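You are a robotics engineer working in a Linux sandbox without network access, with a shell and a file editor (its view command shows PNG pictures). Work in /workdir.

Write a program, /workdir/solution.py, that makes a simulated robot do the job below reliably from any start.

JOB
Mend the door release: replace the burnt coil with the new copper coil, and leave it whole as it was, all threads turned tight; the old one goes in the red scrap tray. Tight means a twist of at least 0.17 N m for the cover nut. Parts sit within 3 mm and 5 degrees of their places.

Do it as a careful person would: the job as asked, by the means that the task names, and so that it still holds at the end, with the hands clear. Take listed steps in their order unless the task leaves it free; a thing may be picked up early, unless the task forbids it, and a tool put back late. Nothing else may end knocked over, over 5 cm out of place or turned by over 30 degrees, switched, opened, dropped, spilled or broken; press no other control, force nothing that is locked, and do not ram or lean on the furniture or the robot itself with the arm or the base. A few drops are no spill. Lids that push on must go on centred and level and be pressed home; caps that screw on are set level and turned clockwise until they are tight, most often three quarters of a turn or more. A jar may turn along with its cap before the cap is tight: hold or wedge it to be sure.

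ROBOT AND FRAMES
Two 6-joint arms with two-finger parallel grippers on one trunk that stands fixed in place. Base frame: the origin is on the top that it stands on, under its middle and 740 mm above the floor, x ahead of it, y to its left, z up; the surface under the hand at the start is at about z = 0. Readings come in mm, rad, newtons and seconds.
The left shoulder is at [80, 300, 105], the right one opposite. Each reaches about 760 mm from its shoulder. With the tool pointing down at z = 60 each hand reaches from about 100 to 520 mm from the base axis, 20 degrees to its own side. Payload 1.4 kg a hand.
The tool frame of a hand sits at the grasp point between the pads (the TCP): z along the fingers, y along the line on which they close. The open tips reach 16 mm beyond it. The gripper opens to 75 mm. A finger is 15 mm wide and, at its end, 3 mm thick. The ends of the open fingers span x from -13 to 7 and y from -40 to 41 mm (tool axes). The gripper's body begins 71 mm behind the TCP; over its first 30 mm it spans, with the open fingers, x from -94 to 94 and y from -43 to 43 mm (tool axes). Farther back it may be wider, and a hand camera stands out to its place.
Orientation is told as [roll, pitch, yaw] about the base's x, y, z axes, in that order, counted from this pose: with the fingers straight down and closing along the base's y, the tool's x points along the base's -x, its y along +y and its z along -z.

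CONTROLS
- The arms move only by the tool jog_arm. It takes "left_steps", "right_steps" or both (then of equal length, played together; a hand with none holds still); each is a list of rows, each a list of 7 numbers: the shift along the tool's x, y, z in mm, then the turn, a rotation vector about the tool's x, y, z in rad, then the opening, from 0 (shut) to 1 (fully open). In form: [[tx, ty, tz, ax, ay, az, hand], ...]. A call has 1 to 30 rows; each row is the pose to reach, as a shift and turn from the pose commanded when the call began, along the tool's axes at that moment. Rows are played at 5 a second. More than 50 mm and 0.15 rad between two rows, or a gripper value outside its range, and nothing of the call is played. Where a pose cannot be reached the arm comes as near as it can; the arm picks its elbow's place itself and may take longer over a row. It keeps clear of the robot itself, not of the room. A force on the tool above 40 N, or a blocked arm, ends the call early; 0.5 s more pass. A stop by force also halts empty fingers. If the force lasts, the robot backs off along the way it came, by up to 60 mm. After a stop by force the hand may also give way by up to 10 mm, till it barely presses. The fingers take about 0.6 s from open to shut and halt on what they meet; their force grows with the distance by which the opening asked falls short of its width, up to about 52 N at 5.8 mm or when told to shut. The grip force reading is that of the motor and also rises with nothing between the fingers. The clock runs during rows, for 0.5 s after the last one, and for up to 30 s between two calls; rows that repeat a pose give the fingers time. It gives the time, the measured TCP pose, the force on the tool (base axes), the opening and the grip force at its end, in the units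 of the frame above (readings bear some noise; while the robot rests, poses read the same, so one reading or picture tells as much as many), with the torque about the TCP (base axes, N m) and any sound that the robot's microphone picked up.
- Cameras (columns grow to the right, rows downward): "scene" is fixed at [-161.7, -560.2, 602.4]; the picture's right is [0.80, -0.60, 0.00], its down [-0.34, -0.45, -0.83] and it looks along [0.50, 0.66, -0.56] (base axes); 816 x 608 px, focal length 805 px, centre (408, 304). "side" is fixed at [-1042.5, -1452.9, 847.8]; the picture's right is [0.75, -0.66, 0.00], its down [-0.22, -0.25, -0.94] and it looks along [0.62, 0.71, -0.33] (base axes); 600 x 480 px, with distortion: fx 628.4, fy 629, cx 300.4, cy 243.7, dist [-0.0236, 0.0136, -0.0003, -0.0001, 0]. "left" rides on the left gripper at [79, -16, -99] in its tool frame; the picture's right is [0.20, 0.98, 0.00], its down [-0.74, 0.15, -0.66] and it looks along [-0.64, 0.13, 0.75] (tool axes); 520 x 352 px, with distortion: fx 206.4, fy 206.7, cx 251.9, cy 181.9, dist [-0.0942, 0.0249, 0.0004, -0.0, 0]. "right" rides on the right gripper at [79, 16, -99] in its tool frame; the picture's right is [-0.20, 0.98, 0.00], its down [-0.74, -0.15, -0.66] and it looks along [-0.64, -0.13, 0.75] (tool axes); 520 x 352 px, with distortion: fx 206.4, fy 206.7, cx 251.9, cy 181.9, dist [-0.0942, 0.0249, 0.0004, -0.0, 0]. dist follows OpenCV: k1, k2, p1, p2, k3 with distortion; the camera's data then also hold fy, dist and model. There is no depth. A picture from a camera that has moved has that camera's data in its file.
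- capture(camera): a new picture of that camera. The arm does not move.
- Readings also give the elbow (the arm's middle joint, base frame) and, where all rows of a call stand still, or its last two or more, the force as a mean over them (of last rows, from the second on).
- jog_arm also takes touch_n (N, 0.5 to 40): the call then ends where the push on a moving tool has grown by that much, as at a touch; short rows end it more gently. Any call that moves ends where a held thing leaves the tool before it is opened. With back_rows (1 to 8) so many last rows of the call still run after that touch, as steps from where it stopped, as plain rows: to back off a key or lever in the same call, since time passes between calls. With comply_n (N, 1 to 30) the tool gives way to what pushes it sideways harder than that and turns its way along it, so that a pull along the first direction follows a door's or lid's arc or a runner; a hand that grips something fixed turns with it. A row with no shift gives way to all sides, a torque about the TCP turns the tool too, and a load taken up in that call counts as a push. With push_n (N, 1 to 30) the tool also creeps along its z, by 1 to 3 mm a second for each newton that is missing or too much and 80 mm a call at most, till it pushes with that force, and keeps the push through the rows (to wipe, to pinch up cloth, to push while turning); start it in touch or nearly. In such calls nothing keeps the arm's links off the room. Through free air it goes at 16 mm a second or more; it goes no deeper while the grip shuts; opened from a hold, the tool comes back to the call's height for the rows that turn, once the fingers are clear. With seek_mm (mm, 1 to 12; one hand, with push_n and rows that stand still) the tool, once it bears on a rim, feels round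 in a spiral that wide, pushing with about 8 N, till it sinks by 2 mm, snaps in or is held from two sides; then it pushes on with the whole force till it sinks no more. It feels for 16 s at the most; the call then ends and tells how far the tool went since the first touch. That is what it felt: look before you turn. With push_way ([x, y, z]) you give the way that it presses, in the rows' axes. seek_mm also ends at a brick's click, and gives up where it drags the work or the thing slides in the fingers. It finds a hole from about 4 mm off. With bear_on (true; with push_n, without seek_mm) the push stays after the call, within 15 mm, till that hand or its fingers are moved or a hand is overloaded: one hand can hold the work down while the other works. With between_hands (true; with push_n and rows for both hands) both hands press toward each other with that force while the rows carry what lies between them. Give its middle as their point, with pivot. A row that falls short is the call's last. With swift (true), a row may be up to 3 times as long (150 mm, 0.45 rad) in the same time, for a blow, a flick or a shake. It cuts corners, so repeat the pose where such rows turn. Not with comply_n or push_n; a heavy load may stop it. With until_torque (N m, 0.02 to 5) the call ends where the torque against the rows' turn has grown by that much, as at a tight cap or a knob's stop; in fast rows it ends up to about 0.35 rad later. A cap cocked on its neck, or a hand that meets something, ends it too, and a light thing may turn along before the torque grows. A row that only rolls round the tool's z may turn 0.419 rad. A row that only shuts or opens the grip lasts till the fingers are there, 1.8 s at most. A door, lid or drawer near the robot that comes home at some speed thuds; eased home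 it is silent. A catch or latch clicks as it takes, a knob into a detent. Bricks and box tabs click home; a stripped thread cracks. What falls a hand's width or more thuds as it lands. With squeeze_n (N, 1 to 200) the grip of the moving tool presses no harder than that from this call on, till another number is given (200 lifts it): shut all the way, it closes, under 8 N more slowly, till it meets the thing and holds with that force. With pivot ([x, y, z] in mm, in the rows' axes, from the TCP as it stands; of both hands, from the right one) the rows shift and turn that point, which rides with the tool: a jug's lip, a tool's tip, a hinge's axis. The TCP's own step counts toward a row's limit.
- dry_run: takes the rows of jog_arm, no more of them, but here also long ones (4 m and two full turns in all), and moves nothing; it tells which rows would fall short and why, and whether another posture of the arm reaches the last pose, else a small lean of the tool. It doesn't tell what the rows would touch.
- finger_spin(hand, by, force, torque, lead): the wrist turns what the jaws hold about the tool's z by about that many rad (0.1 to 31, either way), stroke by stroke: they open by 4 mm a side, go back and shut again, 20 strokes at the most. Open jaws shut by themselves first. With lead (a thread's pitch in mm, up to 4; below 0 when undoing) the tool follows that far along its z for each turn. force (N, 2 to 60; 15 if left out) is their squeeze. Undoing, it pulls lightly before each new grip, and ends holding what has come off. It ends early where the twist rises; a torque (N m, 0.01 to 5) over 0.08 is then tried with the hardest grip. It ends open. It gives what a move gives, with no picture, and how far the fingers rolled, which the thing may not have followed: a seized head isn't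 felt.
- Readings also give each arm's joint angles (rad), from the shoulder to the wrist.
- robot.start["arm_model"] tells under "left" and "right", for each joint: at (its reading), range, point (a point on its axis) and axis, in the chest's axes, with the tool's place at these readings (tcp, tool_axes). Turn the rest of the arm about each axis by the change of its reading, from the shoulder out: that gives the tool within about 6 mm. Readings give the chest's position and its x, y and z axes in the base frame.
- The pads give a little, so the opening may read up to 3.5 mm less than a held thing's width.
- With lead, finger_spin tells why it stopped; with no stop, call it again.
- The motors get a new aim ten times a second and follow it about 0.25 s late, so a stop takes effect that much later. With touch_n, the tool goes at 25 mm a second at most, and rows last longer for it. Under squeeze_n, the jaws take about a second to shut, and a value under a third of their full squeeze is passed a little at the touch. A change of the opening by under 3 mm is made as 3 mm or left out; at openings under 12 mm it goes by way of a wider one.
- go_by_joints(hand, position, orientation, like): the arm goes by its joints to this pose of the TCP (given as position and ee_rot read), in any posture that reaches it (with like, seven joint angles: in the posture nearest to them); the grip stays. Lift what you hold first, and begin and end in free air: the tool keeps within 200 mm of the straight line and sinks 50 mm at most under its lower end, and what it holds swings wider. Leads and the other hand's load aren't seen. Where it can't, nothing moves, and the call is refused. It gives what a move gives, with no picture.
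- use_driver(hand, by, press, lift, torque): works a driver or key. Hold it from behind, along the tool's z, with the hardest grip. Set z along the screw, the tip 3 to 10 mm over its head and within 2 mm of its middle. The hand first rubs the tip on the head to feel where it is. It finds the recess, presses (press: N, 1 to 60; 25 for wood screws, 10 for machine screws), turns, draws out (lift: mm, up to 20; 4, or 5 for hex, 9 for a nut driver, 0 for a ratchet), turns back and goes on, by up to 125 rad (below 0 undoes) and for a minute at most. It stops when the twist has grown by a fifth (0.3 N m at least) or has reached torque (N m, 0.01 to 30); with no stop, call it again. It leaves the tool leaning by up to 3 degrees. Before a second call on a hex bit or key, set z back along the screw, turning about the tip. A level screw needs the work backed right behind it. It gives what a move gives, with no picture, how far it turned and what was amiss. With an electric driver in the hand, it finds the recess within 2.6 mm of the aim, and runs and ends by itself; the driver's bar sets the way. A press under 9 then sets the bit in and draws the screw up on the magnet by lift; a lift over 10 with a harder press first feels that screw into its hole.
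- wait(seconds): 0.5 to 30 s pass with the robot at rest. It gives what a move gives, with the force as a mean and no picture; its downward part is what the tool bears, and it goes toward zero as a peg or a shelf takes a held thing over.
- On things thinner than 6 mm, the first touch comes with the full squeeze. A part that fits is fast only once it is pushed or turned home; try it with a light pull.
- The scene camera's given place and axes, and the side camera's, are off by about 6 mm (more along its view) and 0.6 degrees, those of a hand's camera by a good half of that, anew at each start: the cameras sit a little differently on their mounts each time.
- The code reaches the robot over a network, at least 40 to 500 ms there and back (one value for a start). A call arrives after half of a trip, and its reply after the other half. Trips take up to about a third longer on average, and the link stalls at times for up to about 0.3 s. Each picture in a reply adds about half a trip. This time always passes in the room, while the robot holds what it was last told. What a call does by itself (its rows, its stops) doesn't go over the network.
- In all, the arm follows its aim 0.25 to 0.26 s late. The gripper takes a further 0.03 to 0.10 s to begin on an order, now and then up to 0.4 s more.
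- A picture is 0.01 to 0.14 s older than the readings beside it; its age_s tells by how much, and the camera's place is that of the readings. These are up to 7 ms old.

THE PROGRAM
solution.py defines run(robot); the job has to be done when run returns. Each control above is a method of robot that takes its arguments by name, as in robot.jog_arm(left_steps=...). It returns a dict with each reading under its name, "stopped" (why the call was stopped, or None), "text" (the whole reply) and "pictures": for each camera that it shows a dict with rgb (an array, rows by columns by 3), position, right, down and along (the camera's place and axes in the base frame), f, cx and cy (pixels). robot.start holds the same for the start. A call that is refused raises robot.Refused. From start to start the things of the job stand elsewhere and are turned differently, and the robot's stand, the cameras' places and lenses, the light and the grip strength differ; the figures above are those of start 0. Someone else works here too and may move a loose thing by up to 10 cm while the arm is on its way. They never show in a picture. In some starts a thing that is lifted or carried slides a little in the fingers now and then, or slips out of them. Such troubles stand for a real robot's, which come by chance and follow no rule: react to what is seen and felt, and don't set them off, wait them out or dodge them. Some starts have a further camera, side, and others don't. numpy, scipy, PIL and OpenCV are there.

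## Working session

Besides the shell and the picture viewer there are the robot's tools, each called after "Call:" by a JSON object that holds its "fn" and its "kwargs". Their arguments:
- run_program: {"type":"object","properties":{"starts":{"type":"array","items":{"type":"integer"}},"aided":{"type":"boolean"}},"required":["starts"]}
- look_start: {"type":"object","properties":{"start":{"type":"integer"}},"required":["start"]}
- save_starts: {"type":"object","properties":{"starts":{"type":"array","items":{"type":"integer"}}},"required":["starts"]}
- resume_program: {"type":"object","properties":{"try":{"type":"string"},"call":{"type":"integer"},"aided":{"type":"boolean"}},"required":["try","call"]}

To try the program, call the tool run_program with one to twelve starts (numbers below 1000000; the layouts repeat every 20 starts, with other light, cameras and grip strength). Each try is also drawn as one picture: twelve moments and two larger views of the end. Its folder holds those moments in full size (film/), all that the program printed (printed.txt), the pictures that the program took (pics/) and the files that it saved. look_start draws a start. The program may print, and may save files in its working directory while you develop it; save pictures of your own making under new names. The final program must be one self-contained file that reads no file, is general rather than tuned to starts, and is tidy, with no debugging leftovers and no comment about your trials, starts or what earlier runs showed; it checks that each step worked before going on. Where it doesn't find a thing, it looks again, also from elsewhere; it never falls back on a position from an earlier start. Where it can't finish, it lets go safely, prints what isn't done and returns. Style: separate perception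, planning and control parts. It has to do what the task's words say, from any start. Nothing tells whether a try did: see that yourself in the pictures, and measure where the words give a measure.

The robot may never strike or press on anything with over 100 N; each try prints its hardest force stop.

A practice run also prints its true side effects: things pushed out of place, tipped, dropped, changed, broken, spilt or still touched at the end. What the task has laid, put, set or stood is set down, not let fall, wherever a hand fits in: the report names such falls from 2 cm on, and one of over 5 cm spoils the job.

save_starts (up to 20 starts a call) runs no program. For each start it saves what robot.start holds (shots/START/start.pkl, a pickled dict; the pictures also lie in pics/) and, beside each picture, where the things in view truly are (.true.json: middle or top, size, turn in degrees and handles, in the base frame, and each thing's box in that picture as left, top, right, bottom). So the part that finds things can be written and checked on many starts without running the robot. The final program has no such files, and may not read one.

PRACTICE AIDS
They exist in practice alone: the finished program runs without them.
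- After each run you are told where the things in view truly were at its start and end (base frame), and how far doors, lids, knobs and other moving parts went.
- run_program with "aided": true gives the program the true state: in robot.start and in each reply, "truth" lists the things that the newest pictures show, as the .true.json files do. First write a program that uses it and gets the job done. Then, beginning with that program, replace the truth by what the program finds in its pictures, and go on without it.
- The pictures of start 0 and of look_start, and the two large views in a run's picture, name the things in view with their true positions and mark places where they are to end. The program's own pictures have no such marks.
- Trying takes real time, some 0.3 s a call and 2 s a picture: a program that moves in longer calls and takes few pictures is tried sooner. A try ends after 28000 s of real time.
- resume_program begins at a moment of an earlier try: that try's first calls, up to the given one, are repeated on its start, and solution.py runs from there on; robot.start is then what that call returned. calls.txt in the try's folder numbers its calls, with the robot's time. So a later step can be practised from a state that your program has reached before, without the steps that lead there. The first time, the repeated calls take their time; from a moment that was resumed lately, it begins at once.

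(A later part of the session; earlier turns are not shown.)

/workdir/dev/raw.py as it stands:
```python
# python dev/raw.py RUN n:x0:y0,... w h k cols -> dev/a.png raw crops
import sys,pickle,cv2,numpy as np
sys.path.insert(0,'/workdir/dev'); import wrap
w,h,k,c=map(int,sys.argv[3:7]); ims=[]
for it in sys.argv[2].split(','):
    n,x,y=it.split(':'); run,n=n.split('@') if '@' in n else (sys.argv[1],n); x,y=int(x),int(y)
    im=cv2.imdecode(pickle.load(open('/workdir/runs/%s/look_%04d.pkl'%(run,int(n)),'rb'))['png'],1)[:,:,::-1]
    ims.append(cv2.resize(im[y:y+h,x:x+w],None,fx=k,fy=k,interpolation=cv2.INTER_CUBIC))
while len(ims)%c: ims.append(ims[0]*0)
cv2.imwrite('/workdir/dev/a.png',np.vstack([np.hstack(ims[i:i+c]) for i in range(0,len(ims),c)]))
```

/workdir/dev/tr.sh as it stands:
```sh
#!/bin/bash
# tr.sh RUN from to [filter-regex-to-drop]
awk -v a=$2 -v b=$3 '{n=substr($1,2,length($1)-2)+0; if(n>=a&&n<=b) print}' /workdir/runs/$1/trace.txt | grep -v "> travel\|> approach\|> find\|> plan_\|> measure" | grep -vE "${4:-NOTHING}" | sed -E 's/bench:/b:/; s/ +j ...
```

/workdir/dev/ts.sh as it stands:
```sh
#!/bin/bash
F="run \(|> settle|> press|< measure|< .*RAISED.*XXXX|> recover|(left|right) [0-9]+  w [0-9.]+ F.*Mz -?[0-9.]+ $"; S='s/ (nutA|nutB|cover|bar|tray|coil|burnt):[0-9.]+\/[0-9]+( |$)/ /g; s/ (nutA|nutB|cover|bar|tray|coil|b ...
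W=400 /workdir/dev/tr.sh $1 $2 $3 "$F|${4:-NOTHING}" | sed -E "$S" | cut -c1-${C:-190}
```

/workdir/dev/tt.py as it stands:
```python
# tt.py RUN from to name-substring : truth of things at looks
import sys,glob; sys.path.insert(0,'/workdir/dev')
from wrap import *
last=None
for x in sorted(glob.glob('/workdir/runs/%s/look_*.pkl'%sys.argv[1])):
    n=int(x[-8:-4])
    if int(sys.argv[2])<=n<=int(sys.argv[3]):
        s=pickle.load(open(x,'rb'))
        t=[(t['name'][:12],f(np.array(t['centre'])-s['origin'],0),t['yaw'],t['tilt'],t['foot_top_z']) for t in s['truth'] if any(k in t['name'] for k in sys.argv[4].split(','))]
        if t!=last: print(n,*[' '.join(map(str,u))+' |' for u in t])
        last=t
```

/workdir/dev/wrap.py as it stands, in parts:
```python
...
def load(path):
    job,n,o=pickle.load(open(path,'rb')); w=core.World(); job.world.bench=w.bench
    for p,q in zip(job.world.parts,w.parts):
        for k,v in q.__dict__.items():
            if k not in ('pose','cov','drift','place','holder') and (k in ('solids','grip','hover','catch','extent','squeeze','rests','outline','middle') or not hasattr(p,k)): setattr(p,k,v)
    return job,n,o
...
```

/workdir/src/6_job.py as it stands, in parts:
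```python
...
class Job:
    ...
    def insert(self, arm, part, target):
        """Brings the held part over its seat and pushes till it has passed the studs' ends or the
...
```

View /workdir/dev/a.png

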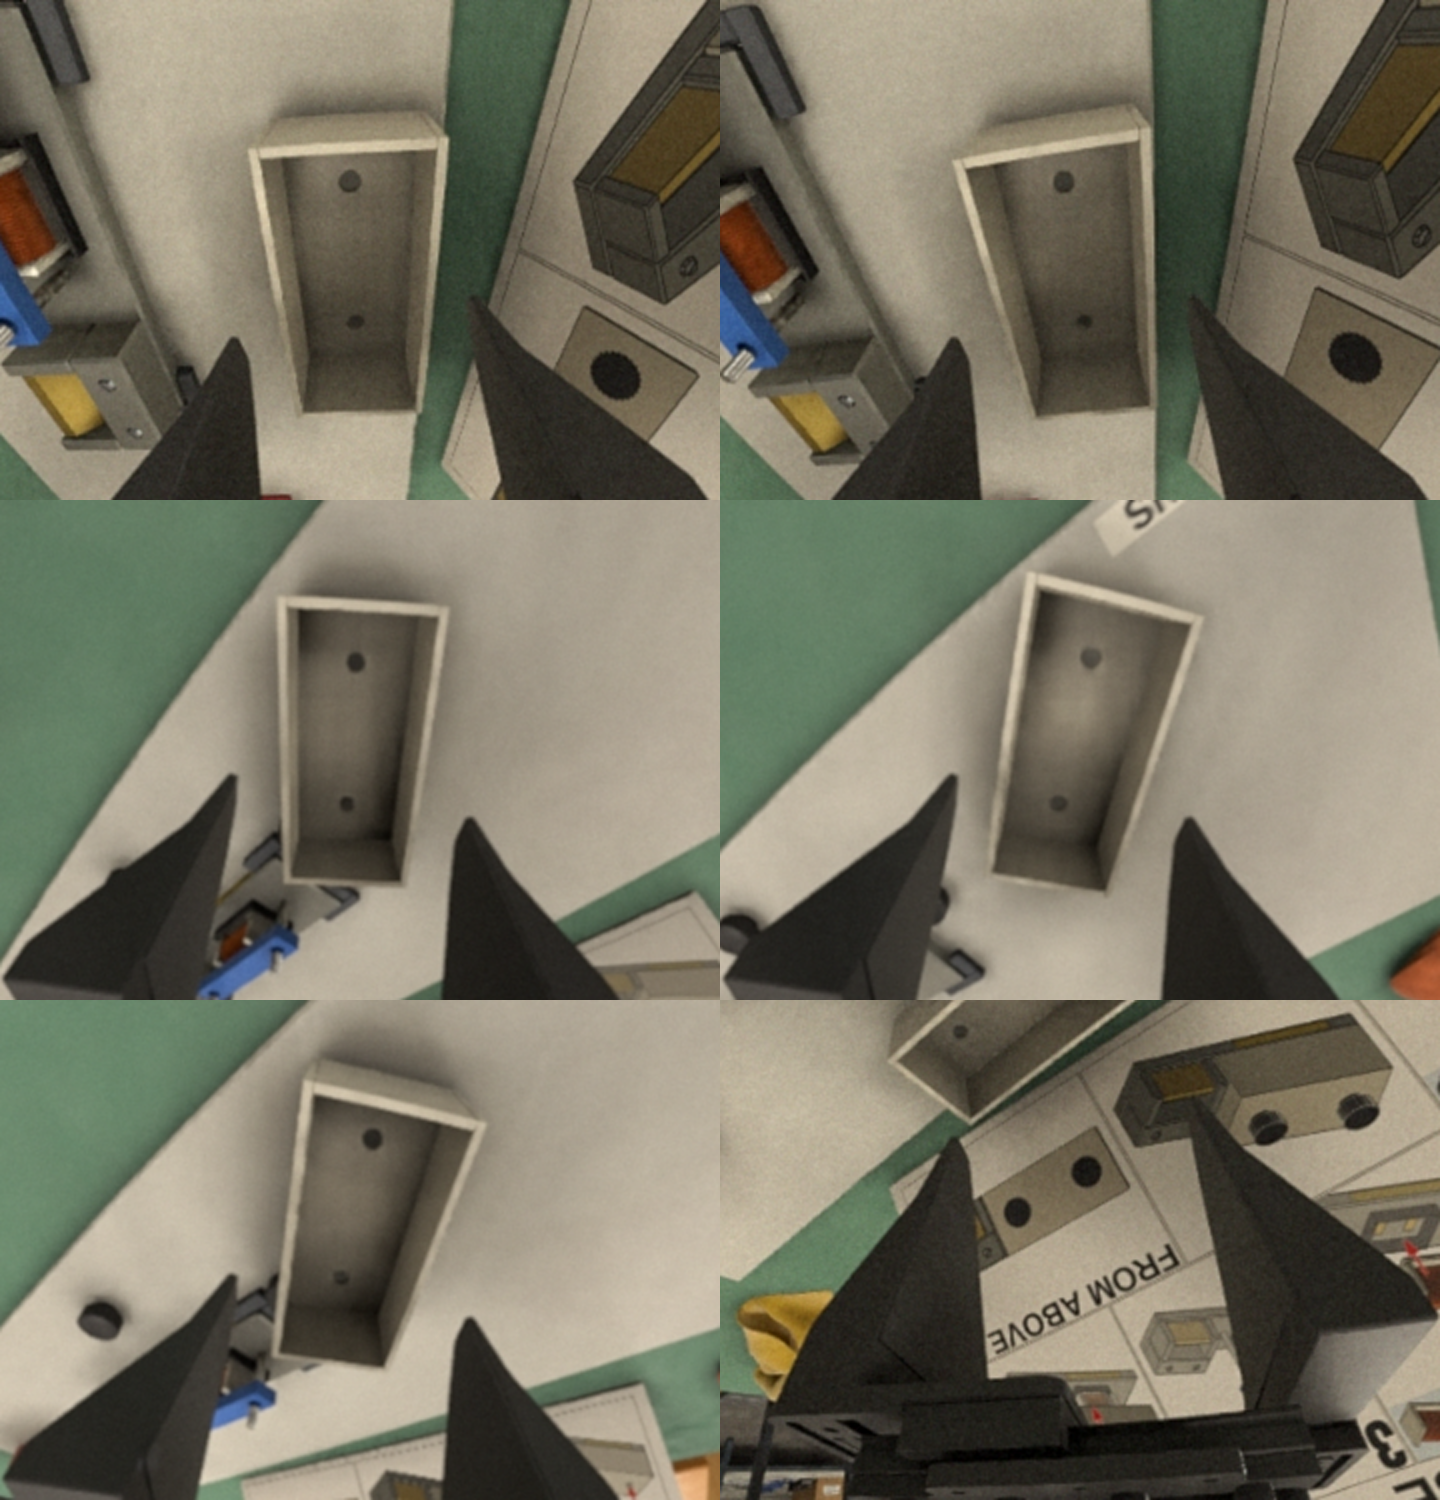

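```bash
cd /workdir; python3 - <<'E'
import sys,glob; sys.path.insert(0,'/workdir/dev')
from wrap import *
for r in sorted(glob.glob('/workdir/runs/02[56]*')):
    last={}; out=[]
    for x in sorted(glob.glob(r+'/look_*.pkl')):
        s=pickle.load(open(x,'rb')); n=int(x[-8:-4])
        for name in ('cover nut','release cover','coil retainer','copper coil','burnt coil'):
            t=[t for t in s['truth'] if t['name']==name]
            if not t: continue
            v=max(int(round(u['tilt']/10)*10) for u in t)
            v=0 if v<=10 else v
            if v!=last.get(name,0): out.append('%d:%s=%d'%(n,name.split()[-1] if 'coil' not in name[-4:] else name[:5],v))
            last[name]=v
    print(r[-11:],*out[:40])
E
```

```text
025_start40 183:nut=180 288:retainer=150 306:retainer=160 308:retainer=180 484:nut=150 490:nut=180 564:nut=140 570:nut=180
025_start44 95:nut=180 226:burnt=90
025_start46 199:cover=180 237:burnt=180
025_start51 235:coppe=40 238:coppe=90 249:coppe=40 256:coppe=90 269:coppe=40 276:coppe=0
025_start52 313:nut=180 335:nut=160 341:nut=180
025_start53 204:nut=30 210:nut=0 243:burnt=60 251:burnt=90 256:burnt=130 270:burnt=90 427:nut=180 444:nut=170 447:nut=180
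026_start42
026_start54 253:burnt=90 264:burnt=40 271:burnt=90 284:burnt=20 291:burnt=0
026_start55 95:nut=180 108:nut=170 110:nut=130 117:nut=180
026_start56 218:cover=180
026_start57 235:coppe=20 238:coppe=0 479:nut=80 494:nut=50
026_start59 213:retainer=90 233:burnt=80 247:burnt=40 254:burnt=0 322:retainer=140 329:retainer=180
026_start60
026_start64
026_start66 201:cover=180 351:cover=170 362:cover=180 365:cover=170 368:cover=180 442:cover=170 445:cover=180
026_start69 96:nut=180 109:nut=110 116:nut=80 230:cover=20 239:cover=0 384:nut=20 387:nut=0
026_start72 298:cover=20 312:cover=0 356:nut=180 380:nut=110 387:nut=80 400:nut=50 418:nut=60 420:nut=50 424:nut=60 436:nut=50
026_start73 192:cover=180 233:burnt=90 244:burnt=20 251:burnt=0
```

```bash
cd /workdir; C=250 dev/ts.sh 026_start72 351 400 | grep -v "> locate\|> seek" | head -70
```

```text
[351] look (1.0 114.2 40.8)(-0.1 -0.1 55.2)  b:0.89/134 nutA:0.80/17HELD(-0.4 -0.1 -20.7)(0.0 0.1 -0.0)at(0.9 113.9 20.0)(-0.1 0.0 55.2)err(-0.1 0.9 0.0) 
[351] > insert  right nutA (0.0 32.0 62.0)(0.0 0.0 90.0)
[351] INJECT drop cover nut at (0.3 59.3 86.0)(-0.0 0.0 78.8)
[352] right 13  w 0.0 F [2.2, 8.3, 2.7] Mz -0.12 
[352] < travel RAISED the cover nut slipped out of the right hand
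[352] < insert RAISED the cover nut slipped out of the right hand
[352] < start_nut RAISED the cover nut slipped out of the right hand
[352] RECOVER step 12 call 352
[353] right 4  w 20.9 F [-1.2, -1.7, -2.4] Mz -0.03 
[354] right 6  w 20.9 F [0.7, 1.3, 1.0] Mz -0.01 
[355] right 18  w 74.9 F [5.3, 6.2, 3.3] Mz 0.12 
[356] look (-3.1 35.5 138.4)(0.3 -0.4 0.3)  b:0.92/216 tray:0.91/160
[356] < locate ev49 q0.90 (18.0 108.7 24.0)up(0.00 -0.00 -1.00)
[356] > rest  right
[357] right 18  w 74.9 F [-5.6, 2.6, -5.4] Mz -0.11 
[358] left 20  w 74.9 F [-3.9, 7.2, -2.0] Mz -0.09 
[359] look (14.9 106.5 75.3)(-1.2 0.1 -56.8)  b:0.88/119 nutA:0.00/56err(-76.0 37.7 0.0)tilt180 
[359] < locate ev17 q0.71 (-35.8 51.9 13.5)up(0.50 0.87 0.00)
[359] < plan_pick <45.56 left (9.2 5.4 15.4)(-0.0 -55.3 -149.8) 44.70>
[359] > pick  nutA left (9.2 5.4 15.4)(-0.0 -55.3 -149.8) 44.70
[360] left 15  w 44.6 F [7.6, -4.7, -0.4] Mz -0.09 
[361] look (3.9 73.9 79.9)(-31.0 30.7 -9.9)  b:0.93/150 nutA:0.52/10err(52.8 80.7 -2.4) tray:0.59/136err(0.2 -1.4 -0.8)
[362] left 13  w 44.6 F [4.2, 9.3, 14.6] Mz 0.16 
[363] look (-23.2 62.8 64.1)(-34.2 41.0 -4.0)  b:0.83/104 nutA:0.43/10err(53.8 80.7 -2.4) tray:0.62/113
[363] < settle RAISED the cover nut is not where it was
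[363] < pick RAISED the cover nut is not where it was
[363] RECOVER step 12 call 363
[364] left 9  w 44.6 F [-0.5, -0.6, -4.7] Mz 0.02 
[364] > rest  left
[365] left 22  w 74.9 F [6.9, -0.7, 4.2] Mz 0.03 
[366] right 19  w 74.9 F [-3.2, -6.2, -3.3] Mz 0.06 
[367] look (-24.6 50.7 135.0)(-0.0 -0.1 -0.2)  b:0.93/243 tray:0.93/165
[367] < locate ev33 q0.93 (94.3 71.6 24.0)up(-0.00 -0.00 -1.00)
[368] right 15  w 74.9 F [-8.1, -7.3, -1.9] Mz -0.08 
[369] look (93.0 73.7 67.3)(-0.2 -0.3 57.3)  b:0.79/81 
[369] < locate ev99 q0.90 (94.4 71.7 24.0)up(-0.00 0.00 -1.00)
[369] < plan_turning <right -1.10 3.00>
[369] > start_nut  right nutA -1.10
[369] < plan_pick <24.59 right (0.0 -7.3 -2.7)(0.0 145.6 -90.0) 44.70>
[369] < plan_pick <24.59 right (0.0 -7.3 -2.7)(0.0 145.6 -90.0) 44.70>
[369] > pick  nutA right (0.0 -7.3 -2.7)(0.0 145.6 -90.0) 44.70
[370] right 13  w 44.6 F [6.8, 5.4, 0.1] Mz -0.12 
[371] look (95.0 51.6 47.2)(-0.5 -34.2 89.5)  b:0.67/91 
[372] right 8  w 44.6 F [1.6, -1.3, 4.3] Mz 0.02 
[373] look (97.5 62.3 29.9)(-0.8 -34.3 89.6)  b:0.57/77 
[374] right 9  w 44.6 F [1.1, -0.9, 4.0] Mz 0.05 
[375] look (95.2 64.5 28.0)(-0.2 -34.4 89.6)  b:0.59/76 
[376] right 4 {'squeeze_n': 200} w 22.0 F [3.0, -0.4, 1.5] Mz 0.04 
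[377] right 7  w 22.0 F [-0.8, -0.2, -5.8] Mz 0.05 
[378] look (94.6 63.1 42.6)(-0.1 -34.5 89.5)  b:0.64/74 nutA:0.79/50HELD(3.0 0.0 -6.9)(0.0 -145.8 -0.0)at(94.6 69.5 38.7)(-54.0 171.4 54.6)err(0.6 -1.5 -0.3)tilt180 
[378] > park  nutA 
[378] < plan_parking (90.1 72.0 24.7)(0.0 -110.2 134.5)
[379] right 18  w 22.0 F [-0.1, 1.2, 3.4] Mz -0.1 
[380] look (87.5 75.0 45.4)(-0.6 35.1 134.2)  b:0.79/121 nutA:0.77/38HELD(2.9 0.0 -6.8)(0.1 -145.9 -0.1)at(88.6 73.9 38.2)(-1.1 -110.8 135.2)err(-0.2 0.6 0.4)tilt111 
[380] > put_down  right nutA (90.1 72.0 24.7)(0.0 -110.2 134.5)
[381] right 3  w 22.0 F [-1.7, -0.1, 3.3] Mz -0.12 
[382] right 7  w 22.0 F [-1.3, 1.3, 4.3] Mz -0.12 
[383] look (88.1 73.8 31.3)(-0.3 35.7 134.6)  b:0.75/101 nutA:0.74/38HELD(2.8 0.1 -6.7)(0.2 -145.9 -0.2)at(89.3 72.6 24.2)(-0.5 -110.2 134.9)err(0.5 0.3 0.4)tilt110 
[384] right 4  w 42.8 F [0.4, 3.6, 1.0] Mz 0.01 
[385] right 9  w 42.8 F [0.7, -2.5, -4.3] Mz 0.1 
[386] right 27  w 74.9 F [8.2, 8.6, 3.6] Mz 0.07 
[387] look (89.3 66.4 134.4)(0.5 0.3 0.3)  b:0.93/172 
[387] < locate ev32 q0.77 (81.8 74.7 19.9)up(0.00 1.00 -0.00)
[388] right 14  w 74.9 F [-0.2, -0.6, 2.0] Mz -0.09 
[389] look (89.8 66.3 68.5)(-0.2 -0.1 57.2)  b:0.78/74 nutA:0.70/28err(-0.2 1.7 0.9)tilt84 
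[389] < locate ev70 q0.74 (81.7 75.4 19.9)up(-0.00 1.00 -0.00)
[389] < plan_pick <15.31 right (0.0 13.0 8.0)(0.0 90.0 90.0) 44.70>
[389] < plan_pick <15.31 right (0.0 13.0 8.0)(0.0 90.0 90.0) 44.70>
[389] > pick  nutA right (0.0 13.0 8.0)(0.0 90.0 90.0) 44.70
[390] right 16  w 45.0 F [7.2, 8.9, 2.4] Mz -0.1 
```

```bash
cd /workdir; C=250 dev/ts.sh 026_start72 390 440 | grep -v "> locate\|> seek\|right [0-9]\|left [0-9]" | head -60; python3 dev/tt.py 026_start72 385 440 nut | cut -c1-130 | head -20;  python3 dev/raw.py 026_start72 389:200:100,404:200:100,356:200:60,359:200:100,369:200:100,406:200:100 120 110 4 3
```

```text
[391] look (87.9 68.9 74.7)(0.5 -0.0 131.6)  b:0.66/116 
[393] look (86.7 71.0 34.8)(-0.5 -0.0 132.7)  b:0.77/93 
[395] look (88.2 69.3 33.6)(0.1 -0.1 132.8)  b:0.73/90 nutA:0.86/41err(1.4 0.6 0.9)tilt84 
[398] look (89.1 70.3 46.4)(0.0 0.1 132.8)  b:0.69/103 nutA:0.77/25HELD(7.6 0.1 -14.1)(0.0 -89.8 0.0)at(83.9 75.8 32.3)(0.1 -89.6 132.8)err(1.4 -0.1 1.3)tilt84 
[398] > park  nutA 
[398] < plan_parking (90.9 71.4 17.6)(0.0 -54.2 132.9)
[400] look (91.0 73.2 47.4)(-0.5 35.4 131.9)  b:0.77/122 nutA:0.88/22HELD(7.6 0.1 -14.0)(0.0 -89.4 0.1)at(92.3 71.7 31.6)(-0.5 -54.0 132.3)err(0.6 -0.1 1.3)tilt48 
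[400] > put_down  right nutA (90.9 71.4 17.6)(0.0 -54.2 132.9)
[403] look (90.8 75.8 36.8)(-1.3 34.7 132.4)  b:0.75/102 nutA:0.87/20HELD(7.5 0.1 -14.0)(0.0 -89.1 0.1)at(92.2 74.7 21.0)(-1.4 -54.4 133.4)err(0.6 -0.2 1.6)tilt49 
[407] look (91.7 70.2 136.6)(1.1 -0.2 0.5)  b:0.92/158 
[407] < locate ev30 q0.68 (90.0 74.8 19.9)up(0.00 1.00 0.00)
[409] look (98.5 65.3 70.4)(-0.1 0.2 57.2)  b:0.73/86 nutA:0.57/24err(-1.3 1.9 1.9)tilt53 
[409] < locate ev68 q0.66 (98.5 69.7 8.0)up(-0.00 -0.00 1.00)
[409] < plan_pick <0.10 right (0.0 0.0 19.5)(0.0 0.0 -120.0) 44.70>
[409] > pick  nutA right (0.0 0.0 19.5)(0.0 0.0 -120.0) 44.70
[411] look (99.8 70.8 42.7)(-0.2 0.1 68.3)  b:0.76/64 nutA:0.67/35err(1.4 1.0 -2.0)tilt53 
[413] look (97.9 70.1 28.2)(-0.3 -0.1 68.8)  b:0.73/62 nutA:0.61/36err(1.6 0.8 -2.0)tilt53 
[416] look (97.8 69.6 39.8)(-0.2 0.3 68.7)  b:0.77/64 nutA:0.67/18HELD(0.3 -0.1 -20.5)(0.1 -0.3 0.0)at(98.1 69.7 19.2)(-0.2 0.0 68.7)err(2.1 0.7 -2.8)tilt54 
[416] > insert  right nutA (0.0 32.0 62.0)(0.0 0.0 90.0)
[418] look (-0.5 31.8 107.5)(0.0 0.2 90.1)  b:0.91/69 nutA:0.66/17HELD(0.3 -0.2 -20.3)(0.1 -0.5 0.0)at(-0.3 32.0 87.2)(0.1 -0.3 90.1)err(1.7 1.9 -1.8)tilt55 
[418] INJECT bias (0.6 -2.4)
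[420] look (-0.9 29.4 96.1)(-0.1 0.3 90.2)  b:0.89/76 nutA:0.62/18HELD(0.2 -0.2 -20.2)(0.1 -0.6 -0.0)at(-0.7 29.5 75.9)(-0.0 -0.4 90.2)err(2.3 1.5 -2.1)tilt54 
[422] look (-0.0 30.6 97.1)(-0.1 0.5 90.3)  b:0.88/67 nutA:0.65/17HELD(0.2 -0.3 -20.1)(0.1 -0.8 -0.0)at(0.3 30.6 76.9)(-0.0 -0.3 90.3)err(2.3 1.6 -2.1)tilt54 
[424] look (-1.0 27.2 89.0)(0.4 1.2 90.6)  b:0.90/79 nutA:0.67/18HELD(0.1 -0.3 -20.0)(0.1 -0.9 -0.0)at(-0.8 26.9 69.0)(0.5 0.2 90.6)err(2.3 1.0 -2.0)tilt55 
[424] > turn_nut  right nutA -2.68
[426] < turn_nut 0.00
[426] > comes_away right
[427] < comes_away 1.00
[427] < start_nut RAISED the nut has not caught its thread
[427] RECOVER step 12 call 427
[428] > park  nutA
[428] < plan_parking (83.7 31.1 8.0)(0.0 0.0 -62.8)
[430] look (83.2 31.8 63.3)(-0.2 0.9 -63.0)  b:0.75/178 nutA:0.62/18HELD(0.0 -0.1 -19.9)(0.0 -1.1 0.0)at(82.9 32.0 43.4)(-0.1 -0.2 -63.0)err(-0.1 -1.0 -2.6)tilt56 
[430] > put_down  right nutA (83.7 31.1 8.0)(0.0 0.0 -62.8)
[433] look (84.2 30.7 28.0)(0.1 1.4 -62.3)  b:0.74/155 nutA:0.67/18HELD(0.0 -0.2 -19.8)(0.1 -1.1 0.0)at(83.8 31.0 8.2)(0.2 0.3 -62.3)err(-0.2 -1.0 -2.8)tilt56 
[436] look (85.2 31.1 54.4)(0.5 1.8 -61.8)  b:0.72/163 nutA:0.69/35err(-0.4 0.1 -2.0)tilt53 
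[438] look (85.5 30.6 137.3)(0.1 -0.1 -0.1)  b:0.93/144 tray:0.68/79err(0.4 -1.6 -0.8)
[438] < locate ev40 q0.87 (84.3 32.5 8.0)up(0.00 -0.00 1.00)
[440] look (85.6 30.2 65.8)(0.2 0.4 57.4)  b:0.88/86 nutA:0.82/34err(-0.4 1.2 -2.0)tilt53 
[440] < locate ev93 q0.85 (84.6 33.1 8.0)up(0.00 0.00 1.00)
[440] < plan_turning <right -1.10 3.05>
[440] > start_nut  right nutA -1.10
[440] < plan_pick <0.08 right (0.0 0.0 19.5)(0.0 0.0 60.0) 44.70>
[440] > pick  nutA right (0.0 0.0 19.5)(0.0 0.0 60.0) 44.70
387 cover nut (87 68 19) -134.0 84 [3.0, 35.0] | cover nut (-81 -29 16) 122.0 0 [8.0, 24.0] |
398 cover nut (88 70 31) -134.0 84 [15.0, 47.0] | cover nut (-81 -29 16) 122.0 0 [8.0, 24.0] |
400 cover nut (96 67 35) -122.0 48 [19.0, 52.0] | cover nut (-81 -29 16) 122.0 0 [8.0, 24.0] |
403 cover nut (96 70 24) -122.0 49 [8.0, 41.0] | cover nut (-81 -29 16) 122.0 0 [8.0, 24.0] |
407 cover nut (97 69 18) -123.0 53 [1.0, 35.0] | cover nut (-81 -29 16) 122.0 0 [8.0, 24.0] |
416 cover nut (96 69 30) -123.0 54 [13.0, 47.0] | cover nut (-81 -29 16) 122.0 0 [8.0, 24.0] |
418 cover nut (-2 30 97) -102.0 55 [80.0, 114.0] | cover nut (-81 -29 16) 122.0 0 [8.0, 24.0] |
420 cover nut (-3 28 86) -102.0 54 [69.0, 103.0] | cover nut (-81 -29 16) 122.0 0 [8.0, 24.0] |
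422 cover nut (-2 29 87) -102.0 54 [70.0, 104.0] | cover nut (-81 -29 16) 122.0 0 [8.0, 24.0] |
424 cover nut (-3 26 79) -102.0 55 [62.0, 95.0] | cover nut (-81 -29 16) 122.0 0 [8.0, 24.0] |
430 cover nut (83 33 54) 105.0 56 [37.0, 71.0] | cover nut (-81 -29 16) 122.0 0 [8.0, 24.0] |
433 cover nut (84 32 19) 105.0 56 [2.0, 36.0] | cover nut (-81 -29 16) 122.0 0 [8.0, 24.0] |
436 cover nut (85 32 18) 107.0 53 [1.0, 35.0] | cover nut (-81 -29 16) 122.0 0 [8.0, 24.0] |Traceback (most recent call last):
  File "/workdir/dev/raw.py", line 7, in <module>
    im=cv2.imdecode(pickle.load(open('/workdir/runs/%s/look_%04d.pkl'%(run,int(n)),'rb'))['png'],1)[:,:,::-1]
                                ~~~~^^^^^^^^^^^^^^^^^^^^^^^^^^^^^^^^^^^^^^^^^^^^^^^^^^^^
FileNotFoundError: [Errno 2] No such file or directory: '/workdir/runs/026_start72/look_0404.pkl'
```

```bash
cd /workdir; python3 dev/raw.py 026_start72 389:190:90,409:190:90,440:190:90,413:190:110,416:190:110,436:190:100,369:190:90,349:190:100 120 110 4 4;  python3 dev/tt.py 026_start72 350 370 nut | cut -c1-130; python3 dev/tt.py 026_start55 90 120 nut | cut -c1-130;  python3 dev/tt.py 026_start69 90 120 nut | cut -c1-130
```

```text
351 cover nut (1 113 28) 87.0 0 [20.0, 36.0] | cover nut (-80 -29 16) 122.0 0 [8.0, 24.0] |
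356 cover nut (18 108 16) -169.0 180 [8.0, 24.0] | cover nut (-80 -29 16) 122.0 0 [8.0, 24.0] |
359 cover nut (94 71 16) 178.0 180 [8.0, 24.0] | cover nut (-80 -29 16) 122.0 0 [8.0, 24.0] |
363 cover nut (94 71 16) 178.0 180 [8.0, 24.0] | cover nut (-81 -29 16) 122.0 0 [8.0, 24.0] |
95 cover nut (48 47 16) 121.0 180 [8.0, 24.0] | cover nut (0 -32 70) -90.0 0 [62.0, 78.0] |
108 cover nut (48 46 80) 121.0 174 [71.0, 90.0] | cover nut (0 -32 70) -90.0 0 [62.0, 78.0] |
110 cover nut (43 119 35) 110.0 129 [18.0, 52.0] | cover nut (0 -32 70) -90.0 0 [62.0, 78.0] |
113 cover nut (51 113 21) 109.0 128 [4.0, 39.0] | cover nut (0 -32 70) -90.0 0 [62.0, 78.0] |
117 cover nut (62 113 16) 119.0 180 [8.0, 24.0] | cover nut (0 -32 70) -90.0 0 [62.0, 78.0] |
96 cover nut (10 75 16) -121.0 180 [8.0, 24.0] | cover nut (0 -32 70) -90.0 0 [62.0, 78.0] |
107 cover nut (10 75 83) -121.0 180 [75.0, 91.0] | cover nut (0 -32 70) -90.0 0 [62.0, 78.0] |
109 cover nut (61 194 69) -139.0 111 [53.0, 84.0] | cover nut (0 -32 70) -90.0 0 [62.0, 78.0] |
112 cover nut (62 195 21) -142.0 111 [5.0, 37.0] | cover nut (0 -32 70) -90.0 0 [62.0, 78.0] |
116 cover nut (69 185 19) 153.0 84 [3.0, 35.0] | cover nut (0 -32 70) -90.0 0 [62.0, 78.0] |Traceback (most recent call last):
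  File "/workdir/dev/raw.py", line 7, in <module>
    im=cv2.imdecode(pickle.load(open('/workdir/runs/%s/look_%04d.pkl'%(run,int(n)),'rb'))['png'],1)[:,:,::-1]
                                ~~~~^^^^^^^^^^^^^^^^^^^^^^^^^^^^^^^^^^^^^^^^^^^^^^^^^^^^
FileNotFoundError: [Errno 2] No such file or directory: '/workdir/runs/026_start72/look_0349.pkl'
```

View /workdir/dev/a.png

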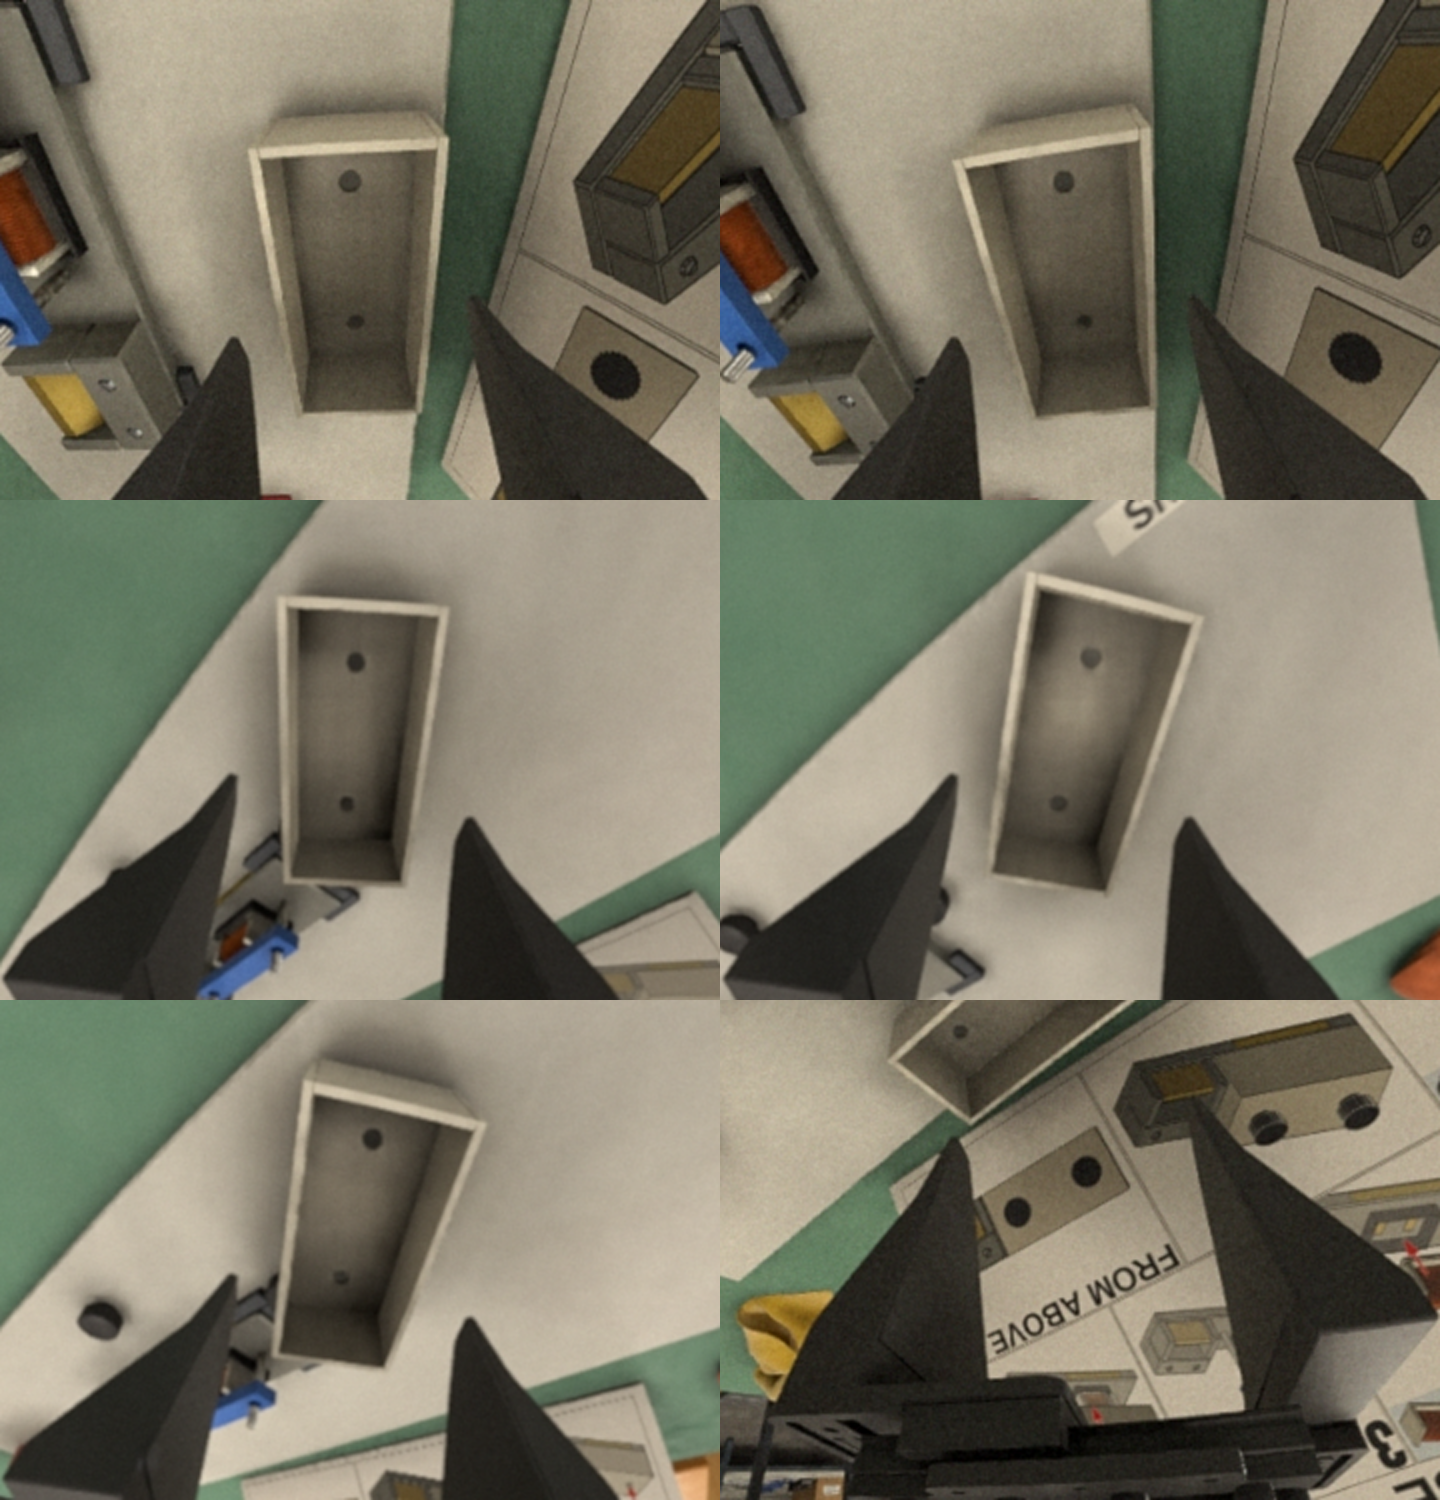

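```bash
cd /workdir; python3 dev/raw.py 026_start72 389:190:90,409:190:90,440:190:90,413:190:110,416:190:110,436:190:100,369:190:90,351:190:100 120 110 3 4 && echo ok
```

```text
ok
```

View /workdir/dev/a.png

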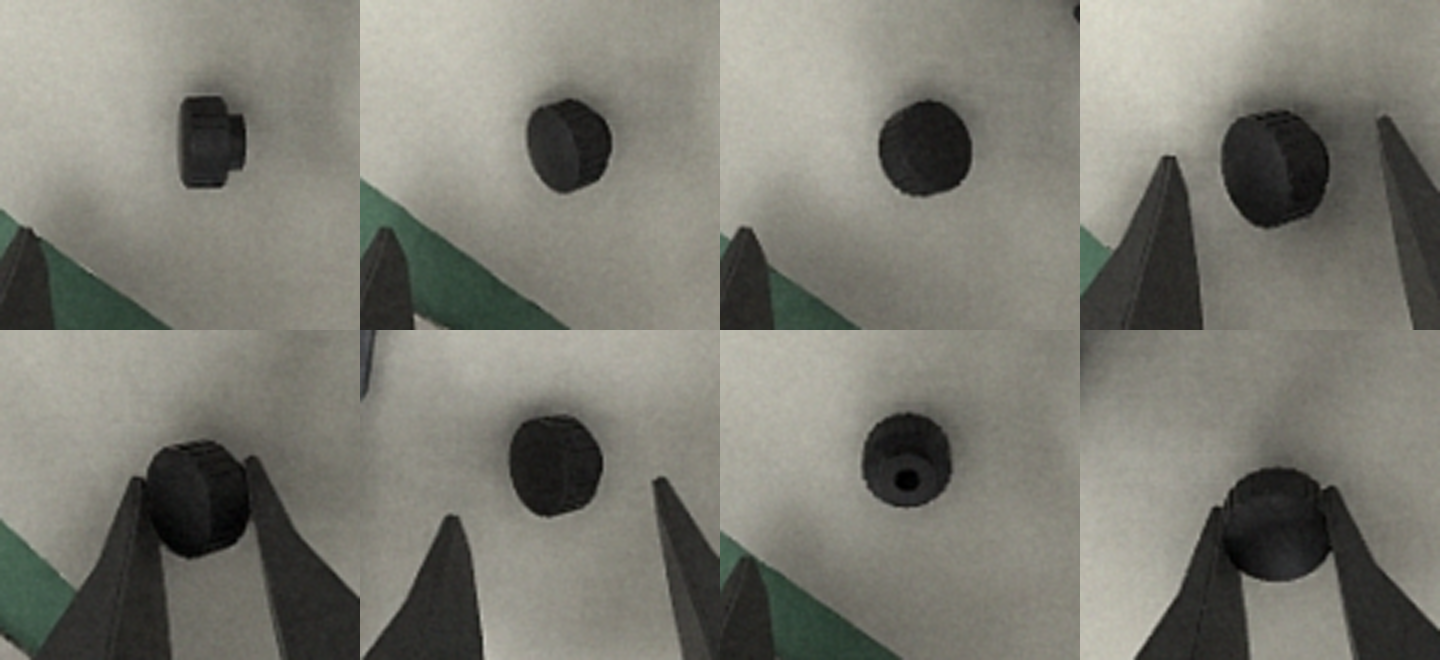

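```bash
cd /workdir; C=220 dev/ts.sh 026_start54 186 228 | grep -v "> locate\|> seek" | head -64; python3 dev/tt.py 026_start54 186 228 'release cover,retain' | cut -c1-150
```

```text
[186] right 9  w 75.0 F [0.0, 0.6, 4.0] Mz -0.08 
[187] look (2.2 0.7 54.6)(-0.4 -0.1 90.0)  b:0.88/55 
[188] right 9  w 75.0 F [-2.7, -2.9, 1.0] Mz -0.05 
[189] look (-1.0 -0.6 50.1)(0.3 0.4 90.1)  b:0.88/52 
[190] right 4 {'squeeze_n': 28} w 53.8 F [2.0, 4.3, 2.4] Mz -0.03 
[191] right 12  w 53.8 F [0.0, 0.3, -6.3] Mz -0.03 
[192] look (-0.4 -0.1 108.4)(-0.2 -0.0 90.1)  b:0.92/61 cover:0.93/51HELD(1.2 -0.1 -30.0)(-0.1 0.3 -180.0)at(-0.3 1.2 78.4)(0.1 0.4 -89.8)err(0.7 0.0 0.4)tilt1
[192] > park  cover
[192] < plan_parking (95.4 -40.0 8.0)(0.0 0.0 -89.8)
[192] INJECT drop cover at (79.4 -33.2 61.1)(0.0 0.1 -90.0)
[193] right 13  w 67.9 F [-0.5, -1.0, -0.6] Mz 0.06 ['stopped in row 11 (right hand): the force on the tool passed its limit at 40 N (the readings are from after the stop)']
[193] < travel RAISED stopped in row 11 (right hand): the force on the tool passed its limit at 40 N (the readings are from after the stop)
[193] < park RAISED stopped in row 11 (right hand): the force on the tool passed its limit at 40 N (the readings are from after the stop)
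[193] RECOVER step 6 call 193
[194] right 6  w 0.0 F [-4.0, -4.4, -1.0] Mz 0.01 
[194] < travel RAISED the cover slipped out of the right hand
[194] < recover RAISED the cover slipped out of the right hand
[194] RECOVER step 6 call 194
[195] right 4  w 20.9 F [2.7, 2.2, 2.8] Mz 0.08 
[196] right 6  w 20.9 F [3.2, 3.2, 1.1] Mz 0.07 
[197] right 24  w 75.0 F [11.9, 7.3, 4.9] Mz 0.09 
[198] look (77.4 -46.6 131.5)(2.1 0.0 -46.6)  b:0.70/259 tray:0.72/92err(-0.5 -1.7 -0.8)
[198] < locate ev54 q0.95 (56.1 -25.0 8.0)up(0.00 0.00 1.00)
[199] right 14  w 75.0 F [0.3, -0.8, 2.3] Mz -0.06 
[200] look (60.1 -27.9 81.1)(0.2 -0.6 10.2)  b:0.81/258 burnt:0.52/48 tray:0.85/56err(0.0 -1.6 -0.8)
[200] < locate ev92 q0.90 (56.3 -24.8 8.0)up(0.00 0.00 1.00)
[200] < plan_pick <6.58 right (0.0 0.0 32.0)(0.0 0.0 180.0) 64.00>
[200] > pick  cover right (0.0 0.0 32.0)(0.0 0.0 180.0) 64.00
[201] right 17  w 65.1 F [11.0, 10.7, 4.0] Mz -0.08 
[202] look (56.2 -26.1 95.6)(-0.3 0.2 91.0)  b:0.76/169 bar:0.84/44 
[203] right 12  w 65.1 F [0.1, -0.5, 3.5] Mz -0.12 
[204] look (56.1 -24.1 39.2)(-0.3 0.2 91.1)  b:0.78/83 
[205] right 4 {'squeeze_n': 28} w 53.8 F [-1.5, -1.4, -0.3] Mz 0.06 
[206] right 10  w 53.8 F [-10.6, -10.4, -5.3] Mz 0.06 
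[207] look (58.7 -21.8 89.7)(-0.8 -0.2 91.1)  b:0.81/142 cover:0.75/52HELD(-0.8 0.0 -31.3)(-0.3 0.3 -179.8)at(59.1 -22.5 58.4)(0.4 0.5 -88.7)err(1.0 -0.7 -0.6)tilt1 
[207] > park  cover
[207] < plan_parking (95.4 -40.0 8.0)(0.0 0.0 -88.7)
[208] right 8  w 53.8 F [-1.8, -1.0, 0.5] Mz -0.08 
[209] look (95.9 -42.6 47.2)(0.2 0.6 90.7)  b:0.66/166 cover:0.84/52HELD(-0.9 0.0 -31.3)(-0.4 0.3 -179.8)at(95.8 -43.8 15.9)(-0.6 -0.3 -89.0)err(1.0 -0.6 -1.1)tilt1 
[209] > put_down  right cover (95.4 -40.0 8.0)(0.0 0.0 -88.7)
[210] right 3  w 53.8 F [10.6, 8.7, -0.1] Mz 0.05 
[211] right 7  w 53.8 F [9.9, 7.3, 2.2] Mz 0.04 
[212] look (96.6 -41.5 38.5)(-0.5 0.4 90.9)  b:0.66/148 cover:0.85/43HELD(-0.9 0.1 -31.3)(-0.5 0.3 -179.8)at(96.8 -42.6 7.2)(0.1 -0.0 -88.9)err(0.8 -0.6 -0.8) 
[213] right 4  w 74.8 F [-5.4, -4.7, -1.8] Mz 0.09 
[214] right 10  w 74.8 F [5.8, 4.6, -0.6] Mz 0.02 
[215] look (98.0 -40.5 80.5)(-1.8 -0.6 90.9)  b:0.80/159 burnt:0.37/23
[215] CHECKPOINT step 7 call 215
[215] STEP 7 take the retainer bar off
[215] < plan_pick <0.20 right (0.0 0.0 18.5)(0.0 0.0 180.0) 37.00>
[215] > pick  bar right (0.0 0.0 18.5)(0.0 0.0 180.0) 37.00
[216] right 10  w 36.8 F [8.3, 10.4, 2.0] Mz 0.09 
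[217] look (-1.5 1.3 74.1)(-0.2 0.5 90.0)  b:0.81/122 bar:0.87/105 
[218] right 8  w 36.8 F [7.6, 11.3, 2.1] Mz -0.11 
[219] look (-1.0 1.0 65.1)(-0.0 0.1 89.8)  b:0.82/117 bar:0.81/108 
[220] right 4 {'squeeze_n': 28} w 25.3 F [-0.1, -0.3, 0.1] Mz 0.06 
[220] < pick RAISED the jaws do not have the retainer bar squarely
[220] RECOVER step 7 call 220
[221] right 4  w 46.2 F [1.5, 0.6, 1.1] Mz 0.02 
[222] right 7  w 46.2 F [-3.7, -5.7, -3.1] Mz 0.05 
[222] < plan_pick <0.58 left (0.0 0.0 18.5)(0.0 0.0 0.0) 37.00>
[222] > pick  bar left (0.0 0.0 18.5)(0.0 0.0 0.0) 37.00
[222] > rest  right
[223] right 21  w 75.0 F [7.2, 0.1, 3.2] Mz 0.13 
[224] left 22  w 36.8 F [-5.1, 6.9, -2.2] Mz 0.09 
187 coil retaine (-1 -1 53) -90.0 0 [48.0, 58.0] | release cove (0 0 41) -90.0 0 [20.0, 62.0] |
192 coil retaine (-1 -1 53) -90.0 0 [48.0, 58.0] | release cove (-1 1 99) -90.0 1 [78.0, 121.0] |
198 coil retaine (-1 -1 53) -90.0 0 [48.0, 58.0] | release cove (56 -25 29) -89.0 0 [8.0, 50.0] |
207 coil retaine (-1 -1 53) -90.0 0 [48.0, 58.0] | release cove (58 -22 80) -89.0 1 [58.0, 101.0] |
209 coil retaine (-1 -1 53) -90.0 0 [48.0, 58.0] | release cove (95 -43 38) -89.0 1 [16.0, 59.0] |
212 coil retaine (-1 -1 53) -90.0 0 [48.0, 58.0] | release cove (96 -42 29) -89.0 0 [8.0, 50.0] |
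225 coil retaine (0 0 53) -90.0 0 [48.0, 58.0] | release cove (96 -42 29) -89.0 0 [8.0, 50.0] |
```

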